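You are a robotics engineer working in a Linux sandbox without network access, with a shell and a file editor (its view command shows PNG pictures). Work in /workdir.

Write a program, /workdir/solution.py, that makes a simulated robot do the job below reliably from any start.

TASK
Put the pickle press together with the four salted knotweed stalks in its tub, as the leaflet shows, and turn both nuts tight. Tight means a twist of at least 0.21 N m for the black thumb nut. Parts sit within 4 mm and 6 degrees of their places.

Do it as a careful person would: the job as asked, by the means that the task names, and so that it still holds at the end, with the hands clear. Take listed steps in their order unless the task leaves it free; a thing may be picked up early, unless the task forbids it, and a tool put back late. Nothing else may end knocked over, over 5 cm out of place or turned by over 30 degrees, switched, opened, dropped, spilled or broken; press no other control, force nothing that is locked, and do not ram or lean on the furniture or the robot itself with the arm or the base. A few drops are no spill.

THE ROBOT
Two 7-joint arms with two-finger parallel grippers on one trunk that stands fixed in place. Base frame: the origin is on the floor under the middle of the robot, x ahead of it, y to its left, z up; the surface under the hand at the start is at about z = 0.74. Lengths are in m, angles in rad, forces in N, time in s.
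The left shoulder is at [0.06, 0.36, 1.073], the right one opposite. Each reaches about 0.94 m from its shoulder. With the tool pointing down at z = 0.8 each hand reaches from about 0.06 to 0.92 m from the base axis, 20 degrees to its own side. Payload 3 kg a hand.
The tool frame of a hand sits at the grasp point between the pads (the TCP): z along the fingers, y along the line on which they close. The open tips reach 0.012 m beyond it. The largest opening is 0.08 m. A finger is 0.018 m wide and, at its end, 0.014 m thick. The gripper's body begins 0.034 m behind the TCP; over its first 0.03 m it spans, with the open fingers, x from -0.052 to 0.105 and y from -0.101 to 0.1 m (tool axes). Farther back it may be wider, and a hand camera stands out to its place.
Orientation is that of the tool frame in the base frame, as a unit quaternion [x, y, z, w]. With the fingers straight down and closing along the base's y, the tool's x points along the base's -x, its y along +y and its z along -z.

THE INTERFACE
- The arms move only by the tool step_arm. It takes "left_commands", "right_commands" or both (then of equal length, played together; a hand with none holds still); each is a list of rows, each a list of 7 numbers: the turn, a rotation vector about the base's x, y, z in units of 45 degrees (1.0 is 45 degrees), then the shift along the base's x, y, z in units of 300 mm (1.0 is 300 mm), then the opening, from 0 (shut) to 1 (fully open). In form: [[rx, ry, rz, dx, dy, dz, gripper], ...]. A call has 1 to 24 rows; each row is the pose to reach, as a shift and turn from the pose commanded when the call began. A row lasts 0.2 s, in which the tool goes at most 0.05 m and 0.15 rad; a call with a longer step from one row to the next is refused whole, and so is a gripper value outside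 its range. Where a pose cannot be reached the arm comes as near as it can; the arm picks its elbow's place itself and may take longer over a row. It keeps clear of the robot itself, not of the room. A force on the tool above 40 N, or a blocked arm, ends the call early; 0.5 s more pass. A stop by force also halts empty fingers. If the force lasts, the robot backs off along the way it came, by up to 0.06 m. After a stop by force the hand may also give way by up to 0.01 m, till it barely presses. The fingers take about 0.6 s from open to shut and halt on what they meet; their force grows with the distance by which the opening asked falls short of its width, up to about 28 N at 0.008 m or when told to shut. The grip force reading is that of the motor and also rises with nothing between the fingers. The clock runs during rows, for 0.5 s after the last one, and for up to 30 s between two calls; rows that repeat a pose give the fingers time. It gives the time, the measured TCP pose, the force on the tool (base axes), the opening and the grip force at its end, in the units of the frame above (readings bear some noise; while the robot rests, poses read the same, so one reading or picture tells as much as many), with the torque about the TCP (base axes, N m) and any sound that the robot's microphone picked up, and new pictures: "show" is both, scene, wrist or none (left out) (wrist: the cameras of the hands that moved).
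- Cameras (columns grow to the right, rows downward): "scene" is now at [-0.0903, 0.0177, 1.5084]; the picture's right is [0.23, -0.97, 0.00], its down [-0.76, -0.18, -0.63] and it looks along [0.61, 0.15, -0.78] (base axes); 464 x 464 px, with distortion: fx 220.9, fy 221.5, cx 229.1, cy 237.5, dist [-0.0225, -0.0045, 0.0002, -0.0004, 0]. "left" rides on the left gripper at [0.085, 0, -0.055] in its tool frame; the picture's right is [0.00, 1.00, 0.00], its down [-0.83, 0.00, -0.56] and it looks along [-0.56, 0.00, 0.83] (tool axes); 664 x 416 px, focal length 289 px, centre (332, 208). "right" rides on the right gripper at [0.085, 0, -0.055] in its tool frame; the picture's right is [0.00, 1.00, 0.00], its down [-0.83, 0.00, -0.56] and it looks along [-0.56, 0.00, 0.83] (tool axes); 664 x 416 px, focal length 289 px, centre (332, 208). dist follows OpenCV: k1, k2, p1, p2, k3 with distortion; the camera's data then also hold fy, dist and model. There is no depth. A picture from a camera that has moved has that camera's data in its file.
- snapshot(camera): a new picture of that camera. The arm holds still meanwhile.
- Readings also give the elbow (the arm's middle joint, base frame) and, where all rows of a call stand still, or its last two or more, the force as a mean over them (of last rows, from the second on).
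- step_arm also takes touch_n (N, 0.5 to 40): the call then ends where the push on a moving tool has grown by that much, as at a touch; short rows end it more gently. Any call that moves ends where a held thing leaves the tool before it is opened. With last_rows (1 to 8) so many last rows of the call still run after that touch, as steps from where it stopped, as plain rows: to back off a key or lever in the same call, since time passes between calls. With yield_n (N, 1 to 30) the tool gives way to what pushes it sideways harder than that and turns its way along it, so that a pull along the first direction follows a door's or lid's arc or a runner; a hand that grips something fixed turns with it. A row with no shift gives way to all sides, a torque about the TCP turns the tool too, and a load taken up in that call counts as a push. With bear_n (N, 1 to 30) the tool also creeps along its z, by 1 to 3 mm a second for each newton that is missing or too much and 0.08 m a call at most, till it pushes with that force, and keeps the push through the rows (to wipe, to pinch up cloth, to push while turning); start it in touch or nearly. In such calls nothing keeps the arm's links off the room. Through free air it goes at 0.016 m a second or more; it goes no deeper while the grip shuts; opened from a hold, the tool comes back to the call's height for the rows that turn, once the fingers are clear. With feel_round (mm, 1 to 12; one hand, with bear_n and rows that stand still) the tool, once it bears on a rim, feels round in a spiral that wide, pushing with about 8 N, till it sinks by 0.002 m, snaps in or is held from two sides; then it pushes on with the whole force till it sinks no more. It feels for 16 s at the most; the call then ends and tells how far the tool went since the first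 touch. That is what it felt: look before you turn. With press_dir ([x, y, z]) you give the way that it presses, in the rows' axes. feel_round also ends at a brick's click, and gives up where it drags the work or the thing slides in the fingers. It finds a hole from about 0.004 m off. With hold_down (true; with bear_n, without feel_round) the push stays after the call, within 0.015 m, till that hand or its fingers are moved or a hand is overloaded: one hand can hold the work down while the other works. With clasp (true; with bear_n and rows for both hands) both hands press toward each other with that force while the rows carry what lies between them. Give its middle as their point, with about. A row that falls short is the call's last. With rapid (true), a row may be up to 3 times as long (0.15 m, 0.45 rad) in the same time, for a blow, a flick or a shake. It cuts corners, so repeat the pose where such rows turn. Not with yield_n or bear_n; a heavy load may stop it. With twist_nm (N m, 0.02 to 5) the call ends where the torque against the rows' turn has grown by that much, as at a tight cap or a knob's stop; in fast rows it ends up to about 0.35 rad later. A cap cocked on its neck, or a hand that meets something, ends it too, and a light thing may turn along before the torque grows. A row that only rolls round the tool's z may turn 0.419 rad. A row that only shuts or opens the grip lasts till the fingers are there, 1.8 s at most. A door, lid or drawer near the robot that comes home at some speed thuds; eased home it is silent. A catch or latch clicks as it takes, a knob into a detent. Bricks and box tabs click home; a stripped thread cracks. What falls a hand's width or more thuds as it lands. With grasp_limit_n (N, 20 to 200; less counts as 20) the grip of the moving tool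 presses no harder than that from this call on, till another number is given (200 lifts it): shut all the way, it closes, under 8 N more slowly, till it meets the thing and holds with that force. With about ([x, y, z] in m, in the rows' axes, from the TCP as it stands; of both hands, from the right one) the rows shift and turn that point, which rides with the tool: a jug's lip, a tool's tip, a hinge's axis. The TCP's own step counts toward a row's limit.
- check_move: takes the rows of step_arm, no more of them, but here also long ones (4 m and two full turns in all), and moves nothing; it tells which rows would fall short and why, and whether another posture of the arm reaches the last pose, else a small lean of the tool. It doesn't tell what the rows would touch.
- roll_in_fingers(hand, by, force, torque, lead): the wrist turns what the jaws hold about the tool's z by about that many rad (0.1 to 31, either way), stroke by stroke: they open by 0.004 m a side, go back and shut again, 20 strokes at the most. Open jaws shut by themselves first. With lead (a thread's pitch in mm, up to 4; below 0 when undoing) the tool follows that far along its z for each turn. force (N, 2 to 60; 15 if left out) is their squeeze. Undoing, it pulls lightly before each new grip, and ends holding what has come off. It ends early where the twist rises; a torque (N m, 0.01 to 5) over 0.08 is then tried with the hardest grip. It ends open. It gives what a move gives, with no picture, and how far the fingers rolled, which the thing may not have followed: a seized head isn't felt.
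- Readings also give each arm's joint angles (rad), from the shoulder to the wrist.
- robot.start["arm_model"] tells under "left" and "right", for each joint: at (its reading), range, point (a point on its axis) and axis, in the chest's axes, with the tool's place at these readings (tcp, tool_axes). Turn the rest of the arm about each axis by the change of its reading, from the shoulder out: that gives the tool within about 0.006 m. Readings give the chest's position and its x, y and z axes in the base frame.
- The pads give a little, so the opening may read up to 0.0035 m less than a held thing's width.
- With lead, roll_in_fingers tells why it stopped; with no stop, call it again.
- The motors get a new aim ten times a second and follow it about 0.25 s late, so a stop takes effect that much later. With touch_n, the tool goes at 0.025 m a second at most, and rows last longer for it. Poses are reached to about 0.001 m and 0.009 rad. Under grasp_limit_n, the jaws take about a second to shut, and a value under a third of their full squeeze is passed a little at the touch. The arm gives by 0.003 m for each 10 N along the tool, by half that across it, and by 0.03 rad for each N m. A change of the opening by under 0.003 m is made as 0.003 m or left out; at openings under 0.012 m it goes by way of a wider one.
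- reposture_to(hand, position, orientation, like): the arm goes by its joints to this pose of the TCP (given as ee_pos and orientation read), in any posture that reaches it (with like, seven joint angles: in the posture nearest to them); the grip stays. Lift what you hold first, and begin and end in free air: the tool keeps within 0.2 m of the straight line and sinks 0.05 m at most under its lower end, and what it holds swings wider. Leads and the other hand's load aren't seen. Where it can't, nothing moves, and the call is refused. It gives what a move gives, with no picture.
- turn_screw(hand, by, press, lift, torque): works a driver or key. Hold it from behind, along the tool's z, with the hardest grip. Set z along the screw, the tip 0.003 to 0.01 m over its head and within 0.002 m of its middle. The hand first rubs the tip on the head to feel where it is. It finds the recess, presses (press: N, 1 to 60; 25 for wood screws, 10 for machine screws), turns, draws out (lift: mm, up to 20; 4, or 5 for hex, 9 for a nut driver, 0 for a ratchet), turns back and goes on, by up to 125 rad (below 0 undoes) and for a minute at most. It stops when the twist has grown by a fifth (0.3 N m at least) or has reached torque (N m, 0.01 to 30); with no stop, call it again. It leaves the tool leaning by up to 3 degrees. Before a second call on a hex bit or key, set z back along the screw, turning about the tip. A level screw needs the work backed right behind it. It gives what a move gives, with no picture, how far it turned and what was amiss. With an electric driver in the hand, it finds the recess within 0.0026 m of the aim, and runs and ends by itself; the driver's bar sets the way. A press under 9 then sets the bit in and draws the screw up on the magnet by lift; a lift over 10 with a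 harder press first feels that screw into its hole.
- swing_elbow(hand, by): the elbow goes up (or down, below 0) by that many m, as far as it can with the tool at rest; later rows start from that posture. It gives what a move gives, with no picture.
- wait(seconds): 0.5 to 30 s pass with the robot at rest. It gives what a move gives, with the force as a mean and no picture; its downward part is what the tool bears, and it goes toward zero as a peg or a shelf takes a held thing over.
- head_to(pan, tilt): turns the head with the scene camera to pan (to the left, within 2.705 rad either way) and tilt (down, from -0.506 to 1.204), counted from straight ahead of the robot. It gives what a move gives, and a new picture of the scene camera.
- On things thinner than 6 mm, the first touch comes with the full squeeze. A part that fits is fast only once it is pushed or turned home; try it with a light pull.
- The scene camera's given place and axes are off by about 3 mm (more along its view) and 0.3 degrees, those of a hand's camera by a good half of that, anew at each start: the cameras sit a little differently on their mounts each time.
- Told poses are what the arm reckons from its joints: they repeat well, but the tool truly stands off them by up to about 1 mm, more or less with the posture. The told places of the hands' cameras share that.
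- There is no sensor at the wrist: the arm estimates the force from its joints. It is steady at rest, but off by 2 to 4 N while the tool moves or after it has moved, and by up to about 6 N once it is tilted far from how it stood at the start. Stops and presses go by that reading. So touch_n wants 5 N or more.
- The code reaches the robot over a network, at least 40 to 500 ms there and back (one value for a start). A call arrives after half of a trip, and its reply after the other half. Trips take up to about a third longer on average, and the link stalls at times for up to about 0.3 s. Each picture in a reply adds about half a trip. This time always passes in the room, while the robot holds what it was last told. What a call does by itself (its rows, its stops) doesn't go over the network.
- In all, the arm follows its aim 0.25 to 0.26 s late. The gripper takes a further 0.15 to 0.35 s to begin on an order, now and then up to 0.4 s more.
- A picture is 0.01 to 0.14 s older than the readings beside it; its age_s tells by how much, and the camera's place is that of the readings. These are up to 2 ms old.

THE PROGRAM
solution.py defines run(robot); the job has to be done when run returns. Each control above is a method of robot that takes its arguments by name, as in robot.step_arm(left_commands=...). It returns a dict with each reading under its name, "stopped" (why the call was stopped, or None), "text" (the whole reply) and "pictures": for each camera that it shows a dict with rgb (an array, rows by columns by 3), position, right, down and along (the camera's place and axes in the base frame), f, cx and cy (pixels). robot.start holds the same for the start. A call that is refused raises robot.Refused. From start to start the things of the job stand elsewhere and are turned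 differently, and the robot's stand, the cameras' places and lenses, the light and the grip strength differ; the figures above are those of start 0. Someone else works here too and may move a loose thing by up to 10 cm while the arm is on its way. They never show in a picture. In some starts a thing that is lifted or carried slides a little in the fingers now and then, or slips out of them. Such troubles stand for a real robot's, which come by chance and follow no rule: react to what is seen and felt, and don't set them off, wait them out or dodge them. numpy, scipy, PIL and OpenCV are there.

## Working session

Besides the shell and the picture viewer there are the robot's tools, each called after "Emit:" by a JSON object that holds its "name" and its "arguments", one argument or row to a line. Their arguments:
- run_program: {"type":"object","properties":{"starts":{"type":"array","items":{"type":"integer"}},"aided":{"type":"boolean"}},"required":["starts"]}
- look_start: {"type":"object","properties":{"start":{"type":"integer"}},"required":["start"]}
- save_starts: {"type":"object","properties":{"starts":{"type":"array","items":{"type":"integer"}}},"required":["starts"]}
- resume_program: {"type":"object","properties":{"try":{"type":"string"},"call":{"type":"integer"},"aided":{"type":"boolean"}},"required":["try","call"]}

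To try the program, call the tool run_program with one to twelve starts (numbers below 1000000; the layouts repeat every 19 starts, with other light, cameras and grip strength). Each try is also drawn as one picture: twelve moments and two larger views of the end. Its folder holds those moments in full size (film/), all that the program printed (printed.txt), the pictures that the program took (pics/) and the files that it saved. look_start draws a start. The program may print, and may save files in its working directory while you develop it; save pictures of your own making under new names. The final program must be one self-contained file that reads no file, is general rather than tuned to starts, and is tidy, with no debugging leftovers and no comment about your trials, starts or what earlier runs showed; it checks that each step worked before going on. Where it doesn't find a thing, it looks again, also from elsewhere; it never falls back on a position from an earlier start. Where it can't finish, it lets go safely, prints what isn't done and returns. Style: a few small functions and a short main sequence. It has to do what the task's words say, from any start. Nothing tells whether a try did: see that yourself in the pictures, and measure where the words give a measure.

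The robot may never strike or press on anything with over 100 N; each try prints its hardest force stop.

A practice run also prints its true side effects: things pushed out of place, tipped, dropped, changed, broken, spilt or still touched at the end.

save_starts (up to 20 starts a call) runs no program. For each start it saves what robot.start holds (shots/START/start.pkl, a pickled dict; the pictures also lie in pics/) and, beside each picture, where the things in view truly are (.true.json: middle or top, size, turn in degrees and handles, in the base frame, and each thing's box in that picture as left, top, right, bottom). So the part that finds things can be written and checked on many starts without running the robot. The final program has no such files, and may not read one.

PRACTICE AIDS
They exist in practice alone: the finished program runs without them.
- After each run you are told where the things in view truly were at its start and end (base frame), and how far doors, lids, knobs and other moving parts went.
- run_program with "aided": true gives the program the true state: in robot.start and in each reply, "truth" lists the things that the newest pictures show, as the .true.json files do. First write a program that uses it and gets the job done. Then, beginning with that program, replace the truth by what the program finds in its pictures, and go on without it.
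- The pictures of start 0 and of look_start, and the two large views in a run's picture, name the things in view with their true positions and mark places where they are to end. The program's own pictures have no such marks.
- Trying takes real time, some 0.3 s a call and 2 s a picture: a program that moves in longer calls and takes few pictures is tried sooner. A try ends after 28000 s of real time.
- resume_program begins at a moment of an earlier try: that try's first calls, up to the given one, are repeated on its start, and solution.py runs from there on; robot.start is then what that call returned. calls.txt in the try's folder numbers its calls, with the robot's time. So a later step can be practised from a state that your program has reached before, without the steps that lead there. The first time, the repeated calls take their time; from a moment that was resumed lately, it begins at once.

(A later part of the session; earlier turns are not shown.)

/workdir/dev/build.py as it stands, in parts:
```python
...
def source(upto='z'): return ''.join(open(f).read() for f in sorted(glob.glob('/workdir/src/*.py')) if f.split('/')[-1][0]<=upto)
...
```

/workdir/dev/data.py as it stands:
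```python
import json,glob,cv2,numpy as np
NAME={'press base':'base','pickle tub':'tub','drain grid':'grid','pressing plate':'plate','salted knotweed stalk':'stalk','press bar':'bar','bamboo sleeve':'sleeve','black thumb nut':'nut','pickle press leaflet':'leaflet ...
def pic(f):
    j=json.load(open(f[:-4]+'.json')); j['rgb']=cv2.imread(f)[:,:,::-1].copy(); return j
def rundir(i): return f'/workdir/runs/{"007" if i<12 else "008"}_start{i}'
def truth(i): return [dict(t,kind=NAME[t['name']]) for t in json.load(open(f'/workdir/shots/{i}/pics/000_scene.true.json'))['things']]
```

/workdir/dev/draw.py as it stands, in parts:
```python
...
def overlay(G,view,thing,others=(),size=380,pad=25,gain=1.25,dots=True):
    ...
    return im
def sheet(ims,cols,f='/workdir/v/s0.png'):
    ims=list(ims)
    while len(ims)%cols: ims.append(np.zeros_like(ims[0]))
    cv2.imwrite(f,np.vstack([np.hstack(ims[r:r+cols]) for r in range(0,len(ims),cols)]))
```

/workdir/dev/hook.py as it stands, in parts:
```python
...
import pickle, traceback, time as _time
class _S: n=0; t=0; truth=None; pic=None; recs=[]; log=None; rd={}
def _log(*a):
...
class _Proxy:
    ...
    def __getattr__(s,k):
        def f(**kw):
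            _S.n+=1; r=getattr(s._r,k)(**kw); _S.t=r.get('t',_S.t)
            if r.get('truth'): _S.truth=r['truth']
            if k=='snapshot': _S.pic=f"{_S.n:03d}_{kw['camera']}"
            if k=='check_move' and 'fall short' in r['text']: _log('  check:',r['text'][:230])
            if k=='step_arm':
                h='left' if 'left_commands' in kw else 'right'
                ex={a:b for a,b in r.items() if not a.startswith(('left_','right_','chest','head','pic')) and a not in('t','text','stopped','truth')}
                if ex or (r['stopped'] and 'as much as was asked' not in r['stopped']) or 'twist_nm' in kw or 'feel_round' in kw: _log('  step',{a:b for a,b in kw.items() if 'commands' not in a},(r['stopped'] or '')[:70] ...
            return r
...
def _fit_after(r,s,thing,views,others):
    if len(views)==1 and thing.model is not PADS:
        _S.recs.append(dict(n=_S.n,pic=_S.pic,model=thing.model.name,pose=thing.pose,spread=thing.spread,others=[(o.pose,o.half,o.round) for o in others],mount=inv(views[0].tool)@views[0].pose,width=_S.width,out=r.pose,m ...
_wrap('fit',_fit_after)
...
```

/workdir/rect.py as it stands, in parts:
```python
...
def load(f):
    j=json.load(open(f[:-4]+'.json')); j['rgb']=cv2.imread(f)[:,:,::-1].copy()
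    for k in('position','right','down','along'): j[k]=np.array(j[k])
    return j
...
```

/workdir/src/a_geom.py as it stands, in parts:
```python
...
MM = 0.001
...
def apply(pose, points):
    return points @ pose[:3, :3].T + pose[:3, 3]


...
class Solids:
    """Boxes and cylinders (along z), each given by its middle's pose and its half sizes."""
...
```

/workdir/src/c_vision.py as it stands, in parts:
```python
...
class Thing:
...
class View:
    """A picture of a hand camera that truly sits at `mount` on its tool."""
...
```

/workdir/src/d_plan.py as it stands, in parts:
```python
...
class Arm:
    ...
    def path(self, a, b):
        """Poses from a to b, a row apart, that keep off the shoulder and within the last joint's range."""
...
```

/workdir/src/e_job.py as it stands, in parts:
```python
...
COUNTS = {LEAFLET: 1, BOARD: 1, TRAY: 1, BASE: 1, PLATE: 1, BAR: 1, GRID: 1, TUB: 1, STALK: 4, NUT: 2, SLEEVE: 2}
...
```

View /workdir/runs/009_start1/film.png

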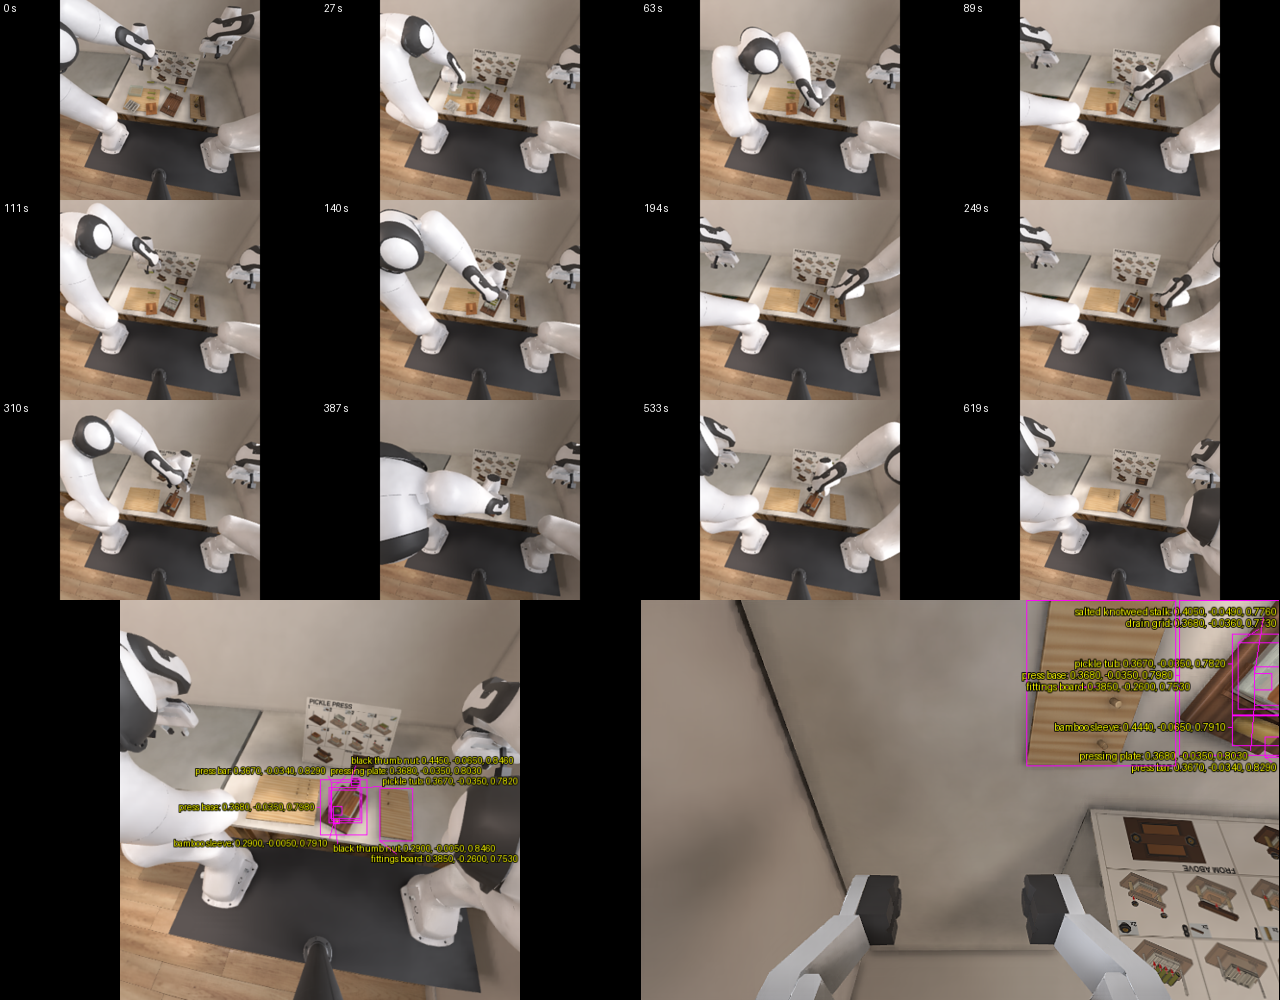

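```bash
cd /workdir; sed -i "s/ex={a:b for a,b in r.items() if not a.startswith(('left_','right_','chest','head','pic'))/ex={a:b for a,b in r.items() if not a.startswith(('left','right','chest','head','pic','stopped'))/" dev/hook.py
cat > dev/lg.sh <<'E'
#!/bin/bash
# lg.sh rundir [pattern]
grep -v "  step {}\|  step {'touch_n" $1/log.txt | sed -E 's/\{"(left|right) joints allow[^]]*\]\}?,?//' | grep -E "${2:-.}" | cut -c1-${3:-170}
E
chmod +x dev/lg.sh; dev/lg.sh runs/009_start0 'PICK|insert|TROUBLE|check|identify|SET|feel_round|height|TIGHT|rolled' | grep -v "240 of -240"; echo; dev/lg.sh runs/009_start1 'PICK|insert|TROUBLE|check|identify|SET|feel_round|height|TIGHT|rolled' | grep -v "240 of -240" | tail -n +7
```

```text
[12 14s] identify True bas0.65 lea0.66 pic0.75 fit0.79 pla0.86 bar0.91 gri0.91 tub0.79 sta0.94 sta0.83 sta0.81 sta0.85 nut0.91 nut0.69 sle0.91 sle0.77
[15 23s] PICK tub left at [0.489 0.351 0.75 ] g[0] cost 0.2 lean 0,0
[35 61s]   step {'bear_n': 9, 'feel_round': 4, 'press_dir': [0, 0, -1]} stopped in row 2 (left hand): it sank and bears again, or is held from  'the left tool went since 
[36 62s]  insert True lift 0.0 from d[ 1.2  0.5 12.4] r[-0.4  0.1  0.3] to d[-5.6  3.8  2.4] r[-0.2  2.   0.1]
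[41 66s] PICK grid left at [0.359 0.349 0.749] g[0] cost 1.5 lean 0,0
[59 97s] identify True bas0.74 lea0.66 pic0.75 fit0.79 pla0.86 bar0.91 sta0.94 sta0.83 sta0.81 sta0.85 nut0.91 nut0.69 sle0.91 sle0.77 tub0.00
[66 111s]  insert True lift 0.0 from d[ 0.   0.2 46.4] r[-0.  -0.2 -0.2] to d[ 0.4 -0.4  0.7] r[-0.1 -0.1  0.3]
[73 121s] PICK stalk left at [0.537 0.134 0.758] g[0] cost 2.5 lean 0,0
[91 144s]  insert True lift 33.5 from d[-0.5 -0.2 12.9] r[-0.1 -0.   0.1] to d[ 0.2  0.  -0.3] r[-0.1 -0.   0.1]
[96 148s] PICK stalk left at [0.6   0.257 0.748] g[0] cost 2.4 lean 0,0
[114 173s]  insert True lift 33.0 from d[ 0.  -0.7 12.9] r[-0.2  0.1 -0. ] to d[ 0.  -0.4  0.3] r[ 0.3  0.2 -0. ]
[119 177s] PICK stalk left at [0.47  0.202 0.757] g[0] cost 2.4 lean 0,0
[134 198s]  insert True lift 34.0 from d[ 0.   0.2 11.5] r[ 0.3 -0.2  0.3] to d[-0.3  0.1  0. ] r[-0.2 -0.2 -0.3]
[139 202s] PICK stalk left at [0.442 0.201 0.757] g[0] cost 2.4 lean 0,0
[155 226s]  insert True lift 32.5 from d[-0.  -0.2 14. ] r[ 0.3  0.4 -0.1] to d[ 0.5  0.1 -0.5] r[-0.2 -0.3 -0.1]
[160 229s] PICK plate left at [0.346 0.179 0.749] g[0] cost 0.1 lean 1,0
[176 251s]  insert True lift 0.0 from d[ 0.2 -0.3 23.7] r[ 0.2  0.3 -0.1] to d[ 0.7 -0.5  1.1] r[-0.  -0.1 -0.1]
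[183 263s] PICK sleeve right at [ 0.457 -0.171  0.779] g[0] cost 0.9 lean 0,0
[200 295s]   step {'bear_n': 9, 'feel_round': 4, 'press_dir': [0, 0, -1]} stopped in row 2 (right hand): it sank and bears again, or is held fro  'the right tool went sin
[201 296s]  insert True lift 3.5 from d[ 0.1  0.  96.8] r[-0.2 -0.2  0.3] to d[-2.5 -3.8 -0.2] r[ 0.2 -0.3 -0.3]
[206 300s] PICK sleeve right at [ 0.511 -0.112  0.751] g[7] cost 10.1 lean 43,48
[209 307s] TROUBLE no sleeve can be taken
[222 328s] identify False bas0.64 lea0.68 pic0.85 fit0.81 bar0.88 nut0.89 nut0.66 sle0.71 tub0.00 gri0.00 sta0.00 sta0.00 sta0.00 sta0.00 pla0.00 sle0.00
[228 340s] identify False bas0.64 lea0.64 pic0.75 fit0.77 bar0.85 nut0.88 nut0.65 sle0.77 tub0.00 gri0.00 sta0.00 sta0.00 sta0.00 sta0.00 pla0.00 sle0.00
[234 354s] identify True bas0.55 lea0.69 pic0.75 fit0.74 bar0.85 nut0.83 nut0.65 sle0.75 tub0.00 gri0.00 sta0.00 sta0.00 sta0.00 sta0.00 pla0.00 sle0.00
[237 366s] PICK sleeve right at [ 0.511 -0.113  0.751] g[7] cost 8.0 lean 42,48
[240 372s] TROUBLE no sleeve can be taken
[253 392s] identify True bas0.56 lea0.68 pic0.86 fit0.81 bar0.88 nut0.90 nut0.67 sle0.68 tub0.00 gri0.00 sta0.00 sta0.00 sta0.00 sta0.00 pla0.00 sle0.00
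[256 401s] PICK sleeve right at [ 0.511 -0.114  0.752] g[7] cost 7.8 lean 42,48
[263 413s] SET DOWN [0.408 0.21  0.779]
[276 436s] PICK sleeve left at [0.408 0.21  0.779] g[0] cost 0.9 lean 0,1
[295 479s]   step {'bear_n': 9, 'feel_round': 4, 'press_dir': [0, 0, -1]}   'the left tool went since the first touch': [-0.0014, -0.0035, -0.0803]} T -0.07 F [-0.7, 0.3,
[296 480s]  insert True lift 2.0 from d[ 0.  -0.4 97.9] r[ 0.1 -0.2 -0. ] to d[-1.1 -3.8  0.1] r[ 0.2 -1.  -0.2]
[303 490s] PICK bar right at [ 0.466 -0.259  0.75 ] g[0] cost 0.7 lean 3,0
[321 520s]   step {'bear_n': 9, 'feel_round': 4, 'press_dir': [0, 0, -1]} stopped in row 2 (right hand): it sank and bears again, or is held fro  'the right tool went sin
[322 522s]  insert True lift 0.0 from d[-0.2 -0.1 38.8] r[ 0.1  0.  -0.3] to d[ 1.1 -1.1  1.8] r[-0.2 -1.6  0.1]
[327 526s] PICK nut right at [ 0.406 -0.18   0.749] g[0] cost 0.1 lean 0,0
[344 548s]  insert True lift 0.0 from d[-0.4 -0.1 14.7] r[ 0.2  0.2 -0.1] to d[ 0.1 -0.8  1.3] r[ 0.2 -0.3 -0.1]
[349 552s] PICK nut right at [ 0.292 -0.043  0.74 ] g[0] cost 0.1 lean 0,0
[367 575s]  insert True lift 0.0 from d[-0.1  0.4 14.6] r[-0.3 -0.1  0.2] to d[-0.3 -0.3  1.7] r[ 0.  -0.1  0.1]
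[371 579s] TIGHTEN
[374 583s]  nut height 6.67
[387 607s]  rolled -241 of -240
[438 724s]  rolled -14 of -240
[442 732s]  rolled -10 of -36
[445 734s]  nut height -0.60
[445 734s] TIGHTEN
[448 739s]  nut height 7.52
[516 872s]  rolled -7 of -240
[520 879s]  rolled -4 of -36
[523 881s]  nut height 0.90
[523 881s] TIGHTEN
[526 887s]  nut height -0.61
[533 897s]  rolled -1 of -36
[536 900s]  nut height 1.51

[76 91s]  insert True lift 33.0 from d[-0.1  0.3 13.2] r[ 0.1 -0.2  0.1] to d[ 0.2 -0.4  0. ] r[-0.   0.3 -0. ]
[83 99s] PICK stalk left at [0.595 0.205 0.748] g[0] cost 2.4 lean 0,0
[99 117s]  insert True lift 32.5 from d[-0.5 -0.4 14. ] r[-0.   0.  -0.3] to d[-0.3 -0.1 -0.1] r[-0.4  0.1  0.1]
[104 120s] PICK stalk left at [0.542 0.025 0.748] g[0] cost 2.3 lean 0,0
[119 136s]  insert True lift 36.0 from d[0.  0.  9.6] r[-0.1 -0.  -0.3] to d[ 0.4  0.7 -0.5] r[-0.1  0.1  0.4]
[124 140s] PICK stalk left at [0.456 0.166 0.757] g[0] cost 2.4 lean 0,0
[142 159s]  insert True lift 34.0 from d[-0.2 -0.8 11.9] r[-0.  -0.3 -0.3] to d[-0.8  0.4 -0.4] r[ 0.  0. -0.]
[147 162s] PICK plate left at [0.291 0.138 0.748] g[0] cost 0.2 lean 0,0
[164 178s]  insert True lift 0.0 from d[-0.1  0.2 23.5] r[-0.4  0.3  0.1] to d[ 0.3 -0.2  1.4] r[-0.2 -0.1  0.1]
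[171 188s] PICK sleeve right at [ 0.43  -0.243  0.78 ] g[0] cost 0.9 lean 0,0
[185 205s]  insert True lift 2.0 from d[-0.4 -0.2 97.7] r[-0.1  0.2  0.1] to d[0.1 0.1 0.8] r[-0.2  0.1 -0.2]
[190 208s] PICK sleeve right at [ 0.536 -0.146  0.77 ] g[0] cost 0.9 lean 0,0
[207 236s]   step {'bear_n': 9, 'feel_round': 4, 'press_dir': [0, 0, -1]} stopped in row 2 (right hand): it sank and bears again, or is held fro  'the right tool went sin
[208 236s]  insert True lift 1.0 from d[ 0.1 -0.1 98.5] r[ 0.1  0.2 -0.3] to d[ 2.2  0.9 -0.3] r[-0.7  1.5 -0.5]
[213 240s] PICK bar right at [ 0.385 -0.296  0.749] g[10] cost 1.0 lean 0,0
[232 262s]  insert True lift 0.0 from d[-0.3 -0.2 38.1] r[0.1 0.2 0.1] to d[0.2 0.2 2.1] r[0.1 0.1 0.1]
[237 266s] PICK nut right at [ 0.376 -0.246  0.749] g[0] cost 0.2 lean 0,0
[256 284s]  insert True lift 0.0 from d[ 0.1 -0.1 15.3] r[-0.1  0.3  0.3] to d[-0.6 -0.1  1.5] r[ 0.2 -0.1 -0.1]
[263 293s] PICK nut left at [ 0.242 -0.232  0.743] g[0] cost 0.3 lean 0,0
[281 315s]  insert True lift 0.0 from d[ 0.1 -0.4 15. ] r[-0.1 -0.1 -0.4] to d[-0.3  0.   1.4] r[-0.2 -0.3  0.1]
[285 318s] TIGHTEN
[288 321s]  nut height 8.49
[315 362s]  rolled -241 of -240
[339 406s]  rolled -241 of -240
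[353 436s]  rolled -10 of -240
[357 444s]  rolled -14 of -36
[360 446s]  nut height 0.40
[360 446s] TIGHTEN
[365 456s]  nut height 7.76
[430 568s]  rolled -188 of -240
[437 581s]  rolled -36 of -36
[443 588s]  rolled -19 of -240
[447 595s]  rolled -15 of -36
[450 597s]  nut height 0.12
[450 597s] TIGHTEN
[453 600s]  nut height 1.49
[459 608s]  rolled -1 of -36
[462 610s]  nut height 1.57
```

```bash
cd /workdir; dev/lg.sh runs/009_start0 'refit|hold|feel_round' 250 | awk -F'[][ ]' '($2<45)||($2>=50&&$2<70)||($2>=183&&$2<325)' | sed -E "s/\{'bear_n[^}]*\}//; s/stopped in row.*since the first touch'//" | cut -c1-130; grep -n "since the first" runs/009_start0/log.txt | sed -E 's/.*since the first touch.:/went/' | cut -c1-100; dev/lg.sh runs/009_start1 'refit|hold' 250 | awk -F'[][ ]' '($2>=171&&$2<290)' | cut -c1-130
```

```text
[18 28s]  refit tub m0.70 d[-0.5  1.6 -0.1] r[ 0.3  0.1 -0.1] err[-0.6 -0.1  1.1] yaw-88
[27 41s]  hold m0.39 m0.47 d[-2.2  0.7  0.7] r[ 0.9  1.5 -0.2] err[-2.  -0.2  0.9] yaw-4
[27 41s]  refit base m0.68 d[-0.6  0.3 -0.1] r[ 0.   0.1 -0.2] err[ 0.4  0.4 -0.1] yaw-5
[29 43s]  hold m0.50 m0.55 d[-0.1  0.1 -0. ] r[0.1 0.3 0.3] err[-1.3  0.3  1.1] yaw-4
[29 43s]  refit base m0.70 d[-0.1  0.2 -0.2] r[-0.1 -0.  -0. ] err[ 0.2  0.7 -0.3] yaw-5
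[35 61s]   step  : [-0.0058, 0.0044, -0.0042], 'stopped in row 2 (left hand)': 'i
[40 66s]  refit base m0.50 d[2.4 2.5 0.2] r[ 0.2 -0.1  0. ] err[ 6.6 -1.  -0.2] yaw-5
[40 66s]  refit tub m0.48 d[-3.1  1.9  0.4] r[-0.9 -0.7 -0.5] err[3.2 1.2 0.5] yaw-5
[44 72s]  refit grid m0.93 d[-0.9  0.5 -0.2] r[ 0.1  0.1 -0.2] err[-1.1 -0.4  0.4] yaw-88
[51 84s]  hold m0.67 m0.69 d[ 0.  -0.2  0.2] r[-0.1  0.2 -0.2] err[-0.2  0.1  0.3] yaw175
[51 84s]  refit base m0.35 d[-4.3 -0.1  0.1] r[0.  0.  0.8] err[ 2.3 -1.2 -0. ] yaw-5
[62 104s]  hold m0.71 m0.72 d[ 0.  -0.1  0.1] r[-0.1  0.   0. ] err[ 0.2  0.5 -0.4] yaw176
[62 104s]  refit base m0.79 d[-1.5  0.1 -0.1] r[-0.   0.  -0.2] err[-0.3 -0.5 -0.1] yaw-5
[64 107s]  hold m0.71 m0.71 d[ 0.  -0.1 -0. ] r[-0.1 -0.1  0. ] err[-0.4  0.7  0.1] yaw175
[64 107s]  refit base m0.76 d[-0.   0.3 -0.1] r[0.1 0.  0. ] err[-0.3 -0.2 -0.2] yaw-5
[186 267s]  refit sleeve m0.83 d[-0.1  0.   0.2] r[ 0.1 -0.2 -0.9] err[ 1.   0.5 -0.3] yaw-70
[193 277s]  hold m0.71 m0.86 d[-1.4 -0.7  2.2] r[ 0.4 -1.2  0. ] err[-0.4 -0.3  1.8] yaw-43
[193 277s]  refit base m0.78 d[0.6 0.8 0.1] r[0.  0.  0.2] err[ 0.5  0.4 -0.2] yaw-5
[195 278s]  hold m0.86 m0.87 d[-0.  -0.   0.1] r[-0.  -0.1 -0. ] err[-0.9  0.3  2.3] yaw-44
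[195 278s]  refit base m0.82 d[ 0.3 -0.2 -0. ] r[-0.1  0.1 -0. ] err[ 0.9  0.3 -0.3] yaw-5
[200 295s]   step  : [-0.0024, -0.0038, -0.0003], 'stopped in row 2 (right hand)
[205 300s]  refit base m0.64 d[-0.  -2.4 -0. ] r[-0.1 -0.1 -0. ] err[ 0.8  1.  -0.3] yaw-5
[205 300s]  refit sleeve m0.86 d[-0.8 -0.6  0.5] r[ 0.3  0.3 -0.1] err[ 0.7  0.7 -0.1] yaw-43
[209 307s]  refit sleeve m0.87 d[ 0.3 -1.1 -0.4] r[ 1.6 -4.4 -0.5] err[ 0.7 -0.6  0.4] yaw10
[240 372s]  refit sleeve m0.81 d[ 0.2 -0.5 -0.1] r[ 0.8 -2.7 -0.1] err[ 0.6 -0.5  0.9] yaw10
[259 407s]  refit sleeve m0.89 d[ 0.5  0.1 -0.4] r[1.2 0.5 0.1] err[ 0.8 -0.7  1.6] yaw10
[267 421s]  hold m0.73 m0.89 d[ 0.1  0.8 -1.4] r[-0.6  1.1 -0.1] err[-0.7 -0.1 -0.5] yaw174
[279 442s]  refit sleeve m0.82 d[0.  0.8 0.2] r[-0.  -0.2  0.2] err[-0.6 -0.2 -0.6] yaw173
[288 454s]  hold m0.63 m0.78 d[-0.3 -0.1  1.6] r[-0.3  0.4 -0.1] err[-1.   0.7  0.7] yaw138
[288 454s]  refit base m0.57 d[-0.9 -0.8 -0.1] r[ 0.1 -0.   0.1] err[ 0.6  7.9 -0.3] yaw-5
[290 456s]  hold m0.76 m0.79 d[ 0. -0.  0.] r[-0. -0. -0.] err[-0.8  0.8  0.8] yaw138
[290 456s]  refit base m0.61 d[ 0.2 -3.9 -0.2] r[ 0.1 -0.2  0.3] err[ 0.6  3.9 -0.4] yaw-5
[295 479s]   step    'the left tool went since the first touch': [-0.0014, -0.0035, -0.0803]} T -0.07 F [-0.7, 0.3, 1.1] w 0.019 q
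[300 484s]  refit base m0.65 d[ 0.1 -3.5 -0.2] r[-0.1 -0.1 -0.2] err[ 0.6  0.5 -0.6] yaw-5
[300 484s]  refit sleeve m0.81 d[-0.4 -0.2  1.2] r[-0.  -0.6 -0.1] err[-0.5  0.2 -0.3] yaw123
[306 496s]  refit bar m0.89 d[ 0.2 -0.  -0.4] r[ 0.3 -0.4  0. ] err[ 1.3 -0.1  0.5] yaw-5
[315 508s]  hold m0.87 m0.84 d[ 0.1 -0.   0.2] r[-0.  -0.3  0.1] err[1.2 0.2 0.5] yaw-4
[315 508s]  refit base m0.61 d[-0.2  1.2  0. ] r[0.  0.1 0.8] err[ 0.5  1.6 -0.6] yaw-5
[317 510s]  hold m0.81 m0.83 d[0.  0.  0.1] r[ 0.  -0.1 -0. ] err[0.8 0.9 0.6] yaw-4
[317 510s]  refit base m0.65 d[ 0.4 -0.5 -0. ] r[ 0.   0.  -0.5] err[ 0.8  1.1 -0.6] yaw-5
[321 520s]   step  : [0.0005, -0.0012, -0.0082], 'stopped in row 2 (right hand)'
went [-0.0058, 0.0044, -0.0042], 'stopped in row 2 (left hand)': 'it sank and bears again, or is hel
went [-0.0024, -0.0038, -0.0003], 'stopped in row 2 (right hand)': 'it sank and bears again, or is h
went [-0.0014, -0.0035, -0.0803]} T -0.07 F [-0.7, 0.3, 1.1] w 0.019 q7 0.302 z 0.8384
went [0.0005, -0.0012, -0.0082], 'stopped in row 2 (right hand)': 'it sank and bears again, or is he
[174 191s]  refit sleeve m0.81 d[0.2 0.7 0.2] r[-0.  -0.1 -1.4] err[-0.3 -0.2 -0.2] yaw-118
[181 198s]  hold m0.75 m0.85 d[-0.5  0.   1.5] r[ 0.3 -0.3 -0. ] err[-0.8 -0.3  1.2] yaw-104
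[181 198s]  refit base m0.78 d[-0.3 -1.   0.1] r[-0.2  0.  -0.1] err[-0.1 -0.3 -1.2] yaw160
[183 199s]  hold m0.85 m0.87 d[-0. -0.  0.] r[-0.  0.  0.] err[-0.9 -0.8  0.7] yaw-104
[183 199s]  refit base m0.72 d[-0.1 -0.4  0.1] r[-0.2  0.  -0.1] err[-0.2 -0.5 -1.1] yaw160
[189 208s]  refit base m0.79 d[ 0.1 -0.4  0. ] r[-0.1  0.   0.3] err[-0.  -0.9 -1.1] yaw161
[189 208s]  refit sleeve m0.78 d[-1.1 -0.2  1.1] r[ 0.3  0.2 -0.2] err[-0.7 -0.3 -0.5] yaw-104
[193 212s]  refit sleeve m0.89 d[ 0.2 -0.2  0.1] r[ 0.  -0.2  0.3] err[-0.2  0.2 -0.4] yaw-143
[201 221s]  hold m0.76 m0.79 d[ 0.2 -0.1  0.1] r[-0.1 -0.3  0. ] err[ 0.5 -0.1 -0.1] yaw-133
[201 221s]  refit base m0.77 d[-0.4  0.9  0.2] r[ 0.1  0.1 -0. ] err[-0.3 -0.  -0.9] yaw161
[203 222s]  hold m0.78 m0.78 d[ 0.  -0.   0.1] r[-0.  -0.1 -0. ] err[ 0.5 -0.1  0.1] yaw-133
[203 222s]  refit base m0.78 d[0.2 0.1 0.2] r[ 0.1 -0.   0.1] err[-0.2 -0.  -0.7] yaw161
[212 240s]  refit base m0.78 d[-0.1  0.1  0.1] r[ 0.1 -0.1 -0. ] err[-0.3 -0.  -0.6] yaw161
[212 240s]  refit sleeve m0.82 d[ 0.1 -0.4  1.6] r[ 0.5 -0.3 -0.2] err[-0.7 -0.3  0.3] yaw-116
[217 244s]  refit bar m0.91 d[-0.1  0.6  0.1] r[-0.   0.1  0.1] err[-0.4 -0.4  0.1] yaw0
[225 256s]  hold m0.87 m0.89 d[ 0.3 -0.1  0. ] r[-0.1  0.   0. ] err[ 1.  -0.1 -0.5] yaw160
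[225 256s]  refit base m0.52 d[ 0.1 -0.2 -0.5] r[-0.  -0.  -0.3] err[-0.3 -0.2 -1.1] yaw161
[227 257s]  hold m0.86 m0.90 d[ 0.2 -0.2  0.3] r[-0.2 -0.2 -0.1] err[ 1.3 -0.2  0.2] yaw160
[227 257s]  refit base m0.60 d[ 1.2 -0.   0.1] r[0.  0.1 0. ] err[ 0.9 -0.3 -1. ] yaw161
[236 266s]  refit base m0.55 d[-0.8  0.4 -0.2] r[-0.  -0.   0.1] err[ 0.1  0.2 -1.2] yaw161
[236 266s]  refit bar m0.88 d[ 1.1 -0.   1.4] r[ 0.4  0.7 -0.1] err[ 1.3 -0.9  0.2] yaw160
[240 269s]  refit nut m0.89 d[ 0.3  0.7 -0. ] r[ 0.1 -0.   0.9] err[0.2 0.1 0.6] yaw107
[249 279s]  hold m0.84 m0.87 d[-0.1  0.1  0.2] r[ 0.2  0.1 -0. ] err[0.3 0.7 0.4] yaw71
[249 279s]  refit base m0.75 d[ 0.3 -0.3 -0.1] r[-0.   0.1 -0.4] err[ 0.5 -0.1 -1.3] yaw161
[251 280s]  hold m0.85 m0.87 d[ 0. -0.  0.] r[ 0.1 -0.  -0. ] err[-0.2  0.7 -0.5] yaw71
[251 280s]  refit base m0.85 d[0.3 0.3 0.2] r[-0.1  0.   0.6] err[ 0.8  0.3 -1.1] yaw161
[260 288s]  refit base m0.75 d[ 0.1 -0.4  0.2] r[0.  0.1 0. ] err[ 0.9 -0.2 -0.9] yaw161
[260 288s]  refit nut m0.89 d[-0.6  0.4  0.6] r[ 0.3 -0.1  1.1] err[-0.   0.4 -0.1] yaw71
[266 300s]  refit nut m0.84 d[-1.2  1.1 -2.4] r[-0.1 -0.2  1.3] err[-0.7  0.3  1.2] yaw-179
[275 310s]  hold m0.70 m0.84 d[ 0.8 -0.9  0.4] r[-0.6 -0.5 -0.1] err[-0.3  0.1 -0.3] yaw131
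[275 310s]  refit base m0.84 d[ 0.1  0.4 -0.4] r[ 0.   0.  -0.1] err[ 1.   0.2 -1.3] yaw161
[277 311s]  hold m0.85 m0.85 d[ 0.  0. -0.] r[ 0.  0. -0.] err[ 0.4 -0.2 -0.3] yaw131
[277 311s]  refit base m0.82 d[-0.7 -0.8  0.1] r[ 0.  -0.   0.3] err[ 0.3 -0.6 -1.2] yaw161
[285 318s]  refit base m0.92 d[ 1.   0.2 -0.2] r[ 0.1  0.  -0.4] err[ 1.4 -0.5 -1.3] yaw161
[285 318s]  refit nut m0.90 d[-0.5 -0.1  0.6] r[ 0.3 -0.2  1.5] err[ 0.3 -0.1 -1. ] yaw131
[288 321s]  refit base m0.67 d[0.  0.5 0.4] r[ 0.   0.1 -0.2] err[ 1.4  0.  -0.9] yaw161
[288 321s]  refit nut m0.74 d[-0.2  0.   1.2] r[-0.  -0.   0.2] err[1.2 0.8 0.6] yaw71
```

```bash
cd /workdir; for r in 0 1; do dev/lg.sh runs/009_start$r 'TIGHT|rolled' | awk '/TIGHT/{printf "\n"} /rolled/{printf "%s ",$4}'; done; echo
cat > dev/replay.py <<'E'
import sys,pickle,glob; sys.path[:0]=['dev','.']
from data import *; from build import source; import draw
exec(source('e'))
MOD={m.name:m for m in COUNTS}
CZ=dict(base=58,plate=17.6,bar=7.9,grid=9.5,tub=22.5,stalk=0,sleeve=0,nut=8.5)
def recs(run):
    out=pickle.load(open(f'runs/{run}/recs.pkl','rb'))
    for r in out: r['run']=run
    return out
@lru_cache(30)
def _pic(run,name): return pic(f"runs/{run}/pics/{name}.png")
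def view_of(r): return View(_pic(r['run'],r['pic']),r['width'],r['mount'])
def others(r): return [Solids(*o) for o in r['others']]
def terr(r,pose):
    T=[t for t in r['truth'] or [] if NAME.get(t['name'])==r['model']]
    if not T: return np.full(3,np.nan)
    c=apply(pose,CZ[r['model']]*MM*Z); t=min(T,key=lambda t:np.linalg.norm(c-t['centre'])); return (c-t['centre'])*1e3
def show(rs,cols=4,size=380,f='/workdir/v/s0.png',key='out',**k):
    ims=[]
    for r in rs:
        im=draw.overlay(globals(),view_of(r),Thing(MOD[r['model']],r[key],None,r['match']),others(r),size=size,**k); cv2.putText(im,f"{r['run'][-7:]} {r['n']}",(3,30),0,.45,(255,255,0),1); ims.append(im)
    draw.sheet(ims,cols,f)
E
python3 - <<'E'
exec(open('dev/replay.py').read())
R=recs('009_start0'); R1=recs('009_start1')
g=lambda R,n,m:[r for r in R if r['n']==n and r['model']==m][-1]
show([g(R,29,'tub'),g(R,195,'sleeve'),g(R1,74,'stalk'),g(R1,227,'base'),g(R1,80,'base'),g(R1,29,'tub')],3,500)
E
```

```text
-240 -241 -240 -240 -240 -240 -240 -240 -240 -14 -10 
-240 -240 -240 -240 -240 -240 -240 -240 -240 -7 -4 
-1 
-240 -240 -240 -241 -240 -240 -240 -241 -240 -10 -14 
-240 -240 -240 -240 -240 -240 -240 -240 -188 -36 -19 -15 
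-1 Traceback (most recent call last):
  File "<stdin>", line 4, in <module>
  File "<stdin>", line 3, in <lambda>
IndexError: list index out of range
```

View /workdir/v/s0.png

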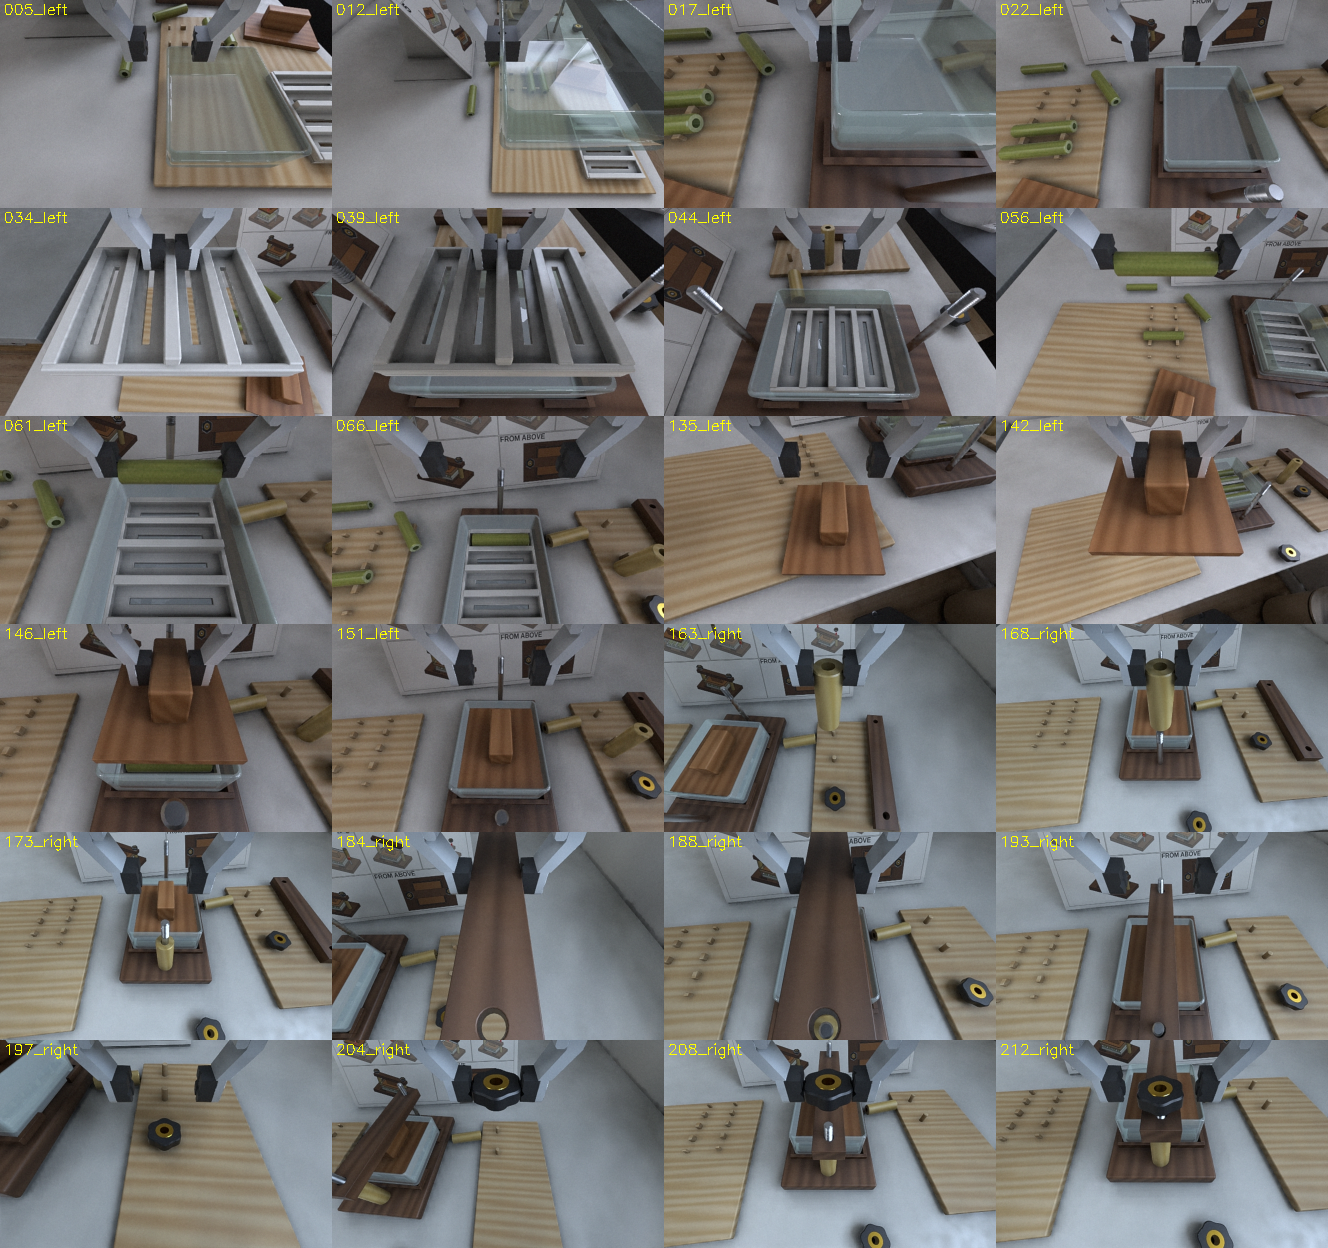

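```bash
cd /workdir; ls runs/009_start0 runs/009_start1/pics | head -30 | tr '\n' ' '; python3 - <<'E'
exec(open('dev/replay.py').read())
R=recs('009_start0'); print(len(R),[(r['n'],r['pic'],r['model']) for r in R[:8]])
E
sed -n 10,22p runs/009_start0/calls.txt
```

```text
runs/009_start0: calls.txt film film.png log.txt pics printed.txt recs.pkl solution.py  runs/009_start1/pics: 000_left.json 000_left.png 000_right.json 000_right.png 000_scene.json 000_scene.png 003_left.json 003_left.png 006_right.json 006_right.png 010_left.json 010_left.png 013_right.json 013_right.png 021_left.json 021_left.png 032_left.json 032_left.png 034_left.json 106 [(18, '018_left', 'tub'), (18, '018_left', 'tub'), (27, '027_left', 'tub'), (27, '027_left', 'tub'), (29, '029_left', 'tub'), (29, '029_left', 'tub'), (40, '040_left', 'tub'), (44, '044_left', 'grid')]
10 12.4 s step_arm
11 13.7 s step_arm
12 13.9 s snapshot
13 21.1 s step_arm
14 22.8 s step_arm
15 23.1 s check_move
16 26.9 s step_arm
17 28.3 s step_arm
18 28.6 s snapshot
19 29.8 s step_arm
20 30.9 s step_arm
21 31.8 s step_arm
22 33.7 s step_arm
```

```bash
cd /workdir; python3 - <<'E'
s=open('dev/replay.py').read()
s=s.replace("    for r in out: r['run']=run\n","""    L=[l.split() for l in open(f'runs/{run}/calls.txt')]; sn=[int(l[0]) for l in L if l[-1]=='snapshot']
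    fs=[f.split('/')[-1][:-4] for f in sorted(glob.glob(f'runs/{run}/pics/*.png'),key=lambda f:int(f.split('/')[-1].split('_')[0])) if '/000_' not in f]
    for r in out: r['run']=run; r['pic']=fs[r['k']] if 'k' in r else fs[sn.index(r['n'])]
""")
open('dev/replay.py','w').write(s)
s=open('dev/hook.py').read()
s=s.replace("n=0; t=0;","n=0; k=-1; t=0;").replace("if k=='snapshot': _S.pic","if k=='snapshot': _S.k+=1; _S.pic").replace("dict(n=_S.n,","dict(n=_S.n,k=_S.k,")
open('dev/hook.py','w').write(s)
E
python3 - <<'E'
exec(open('dev/replay.py').read())
R=recs('009_start0'); R1=recs('009_start1')
g=lambda R,n,m:[r for r in R if r['n']==n and r['model']==m][-1]
show([g(R,29,'tub'),g(R,195,'sleeve'),g(R1,74,'stalk'),g(R1,227,'bar'),g(R1,251,'nut'),g(R1,29,'tub')],3,480)
E
```

```text
(no output)
```

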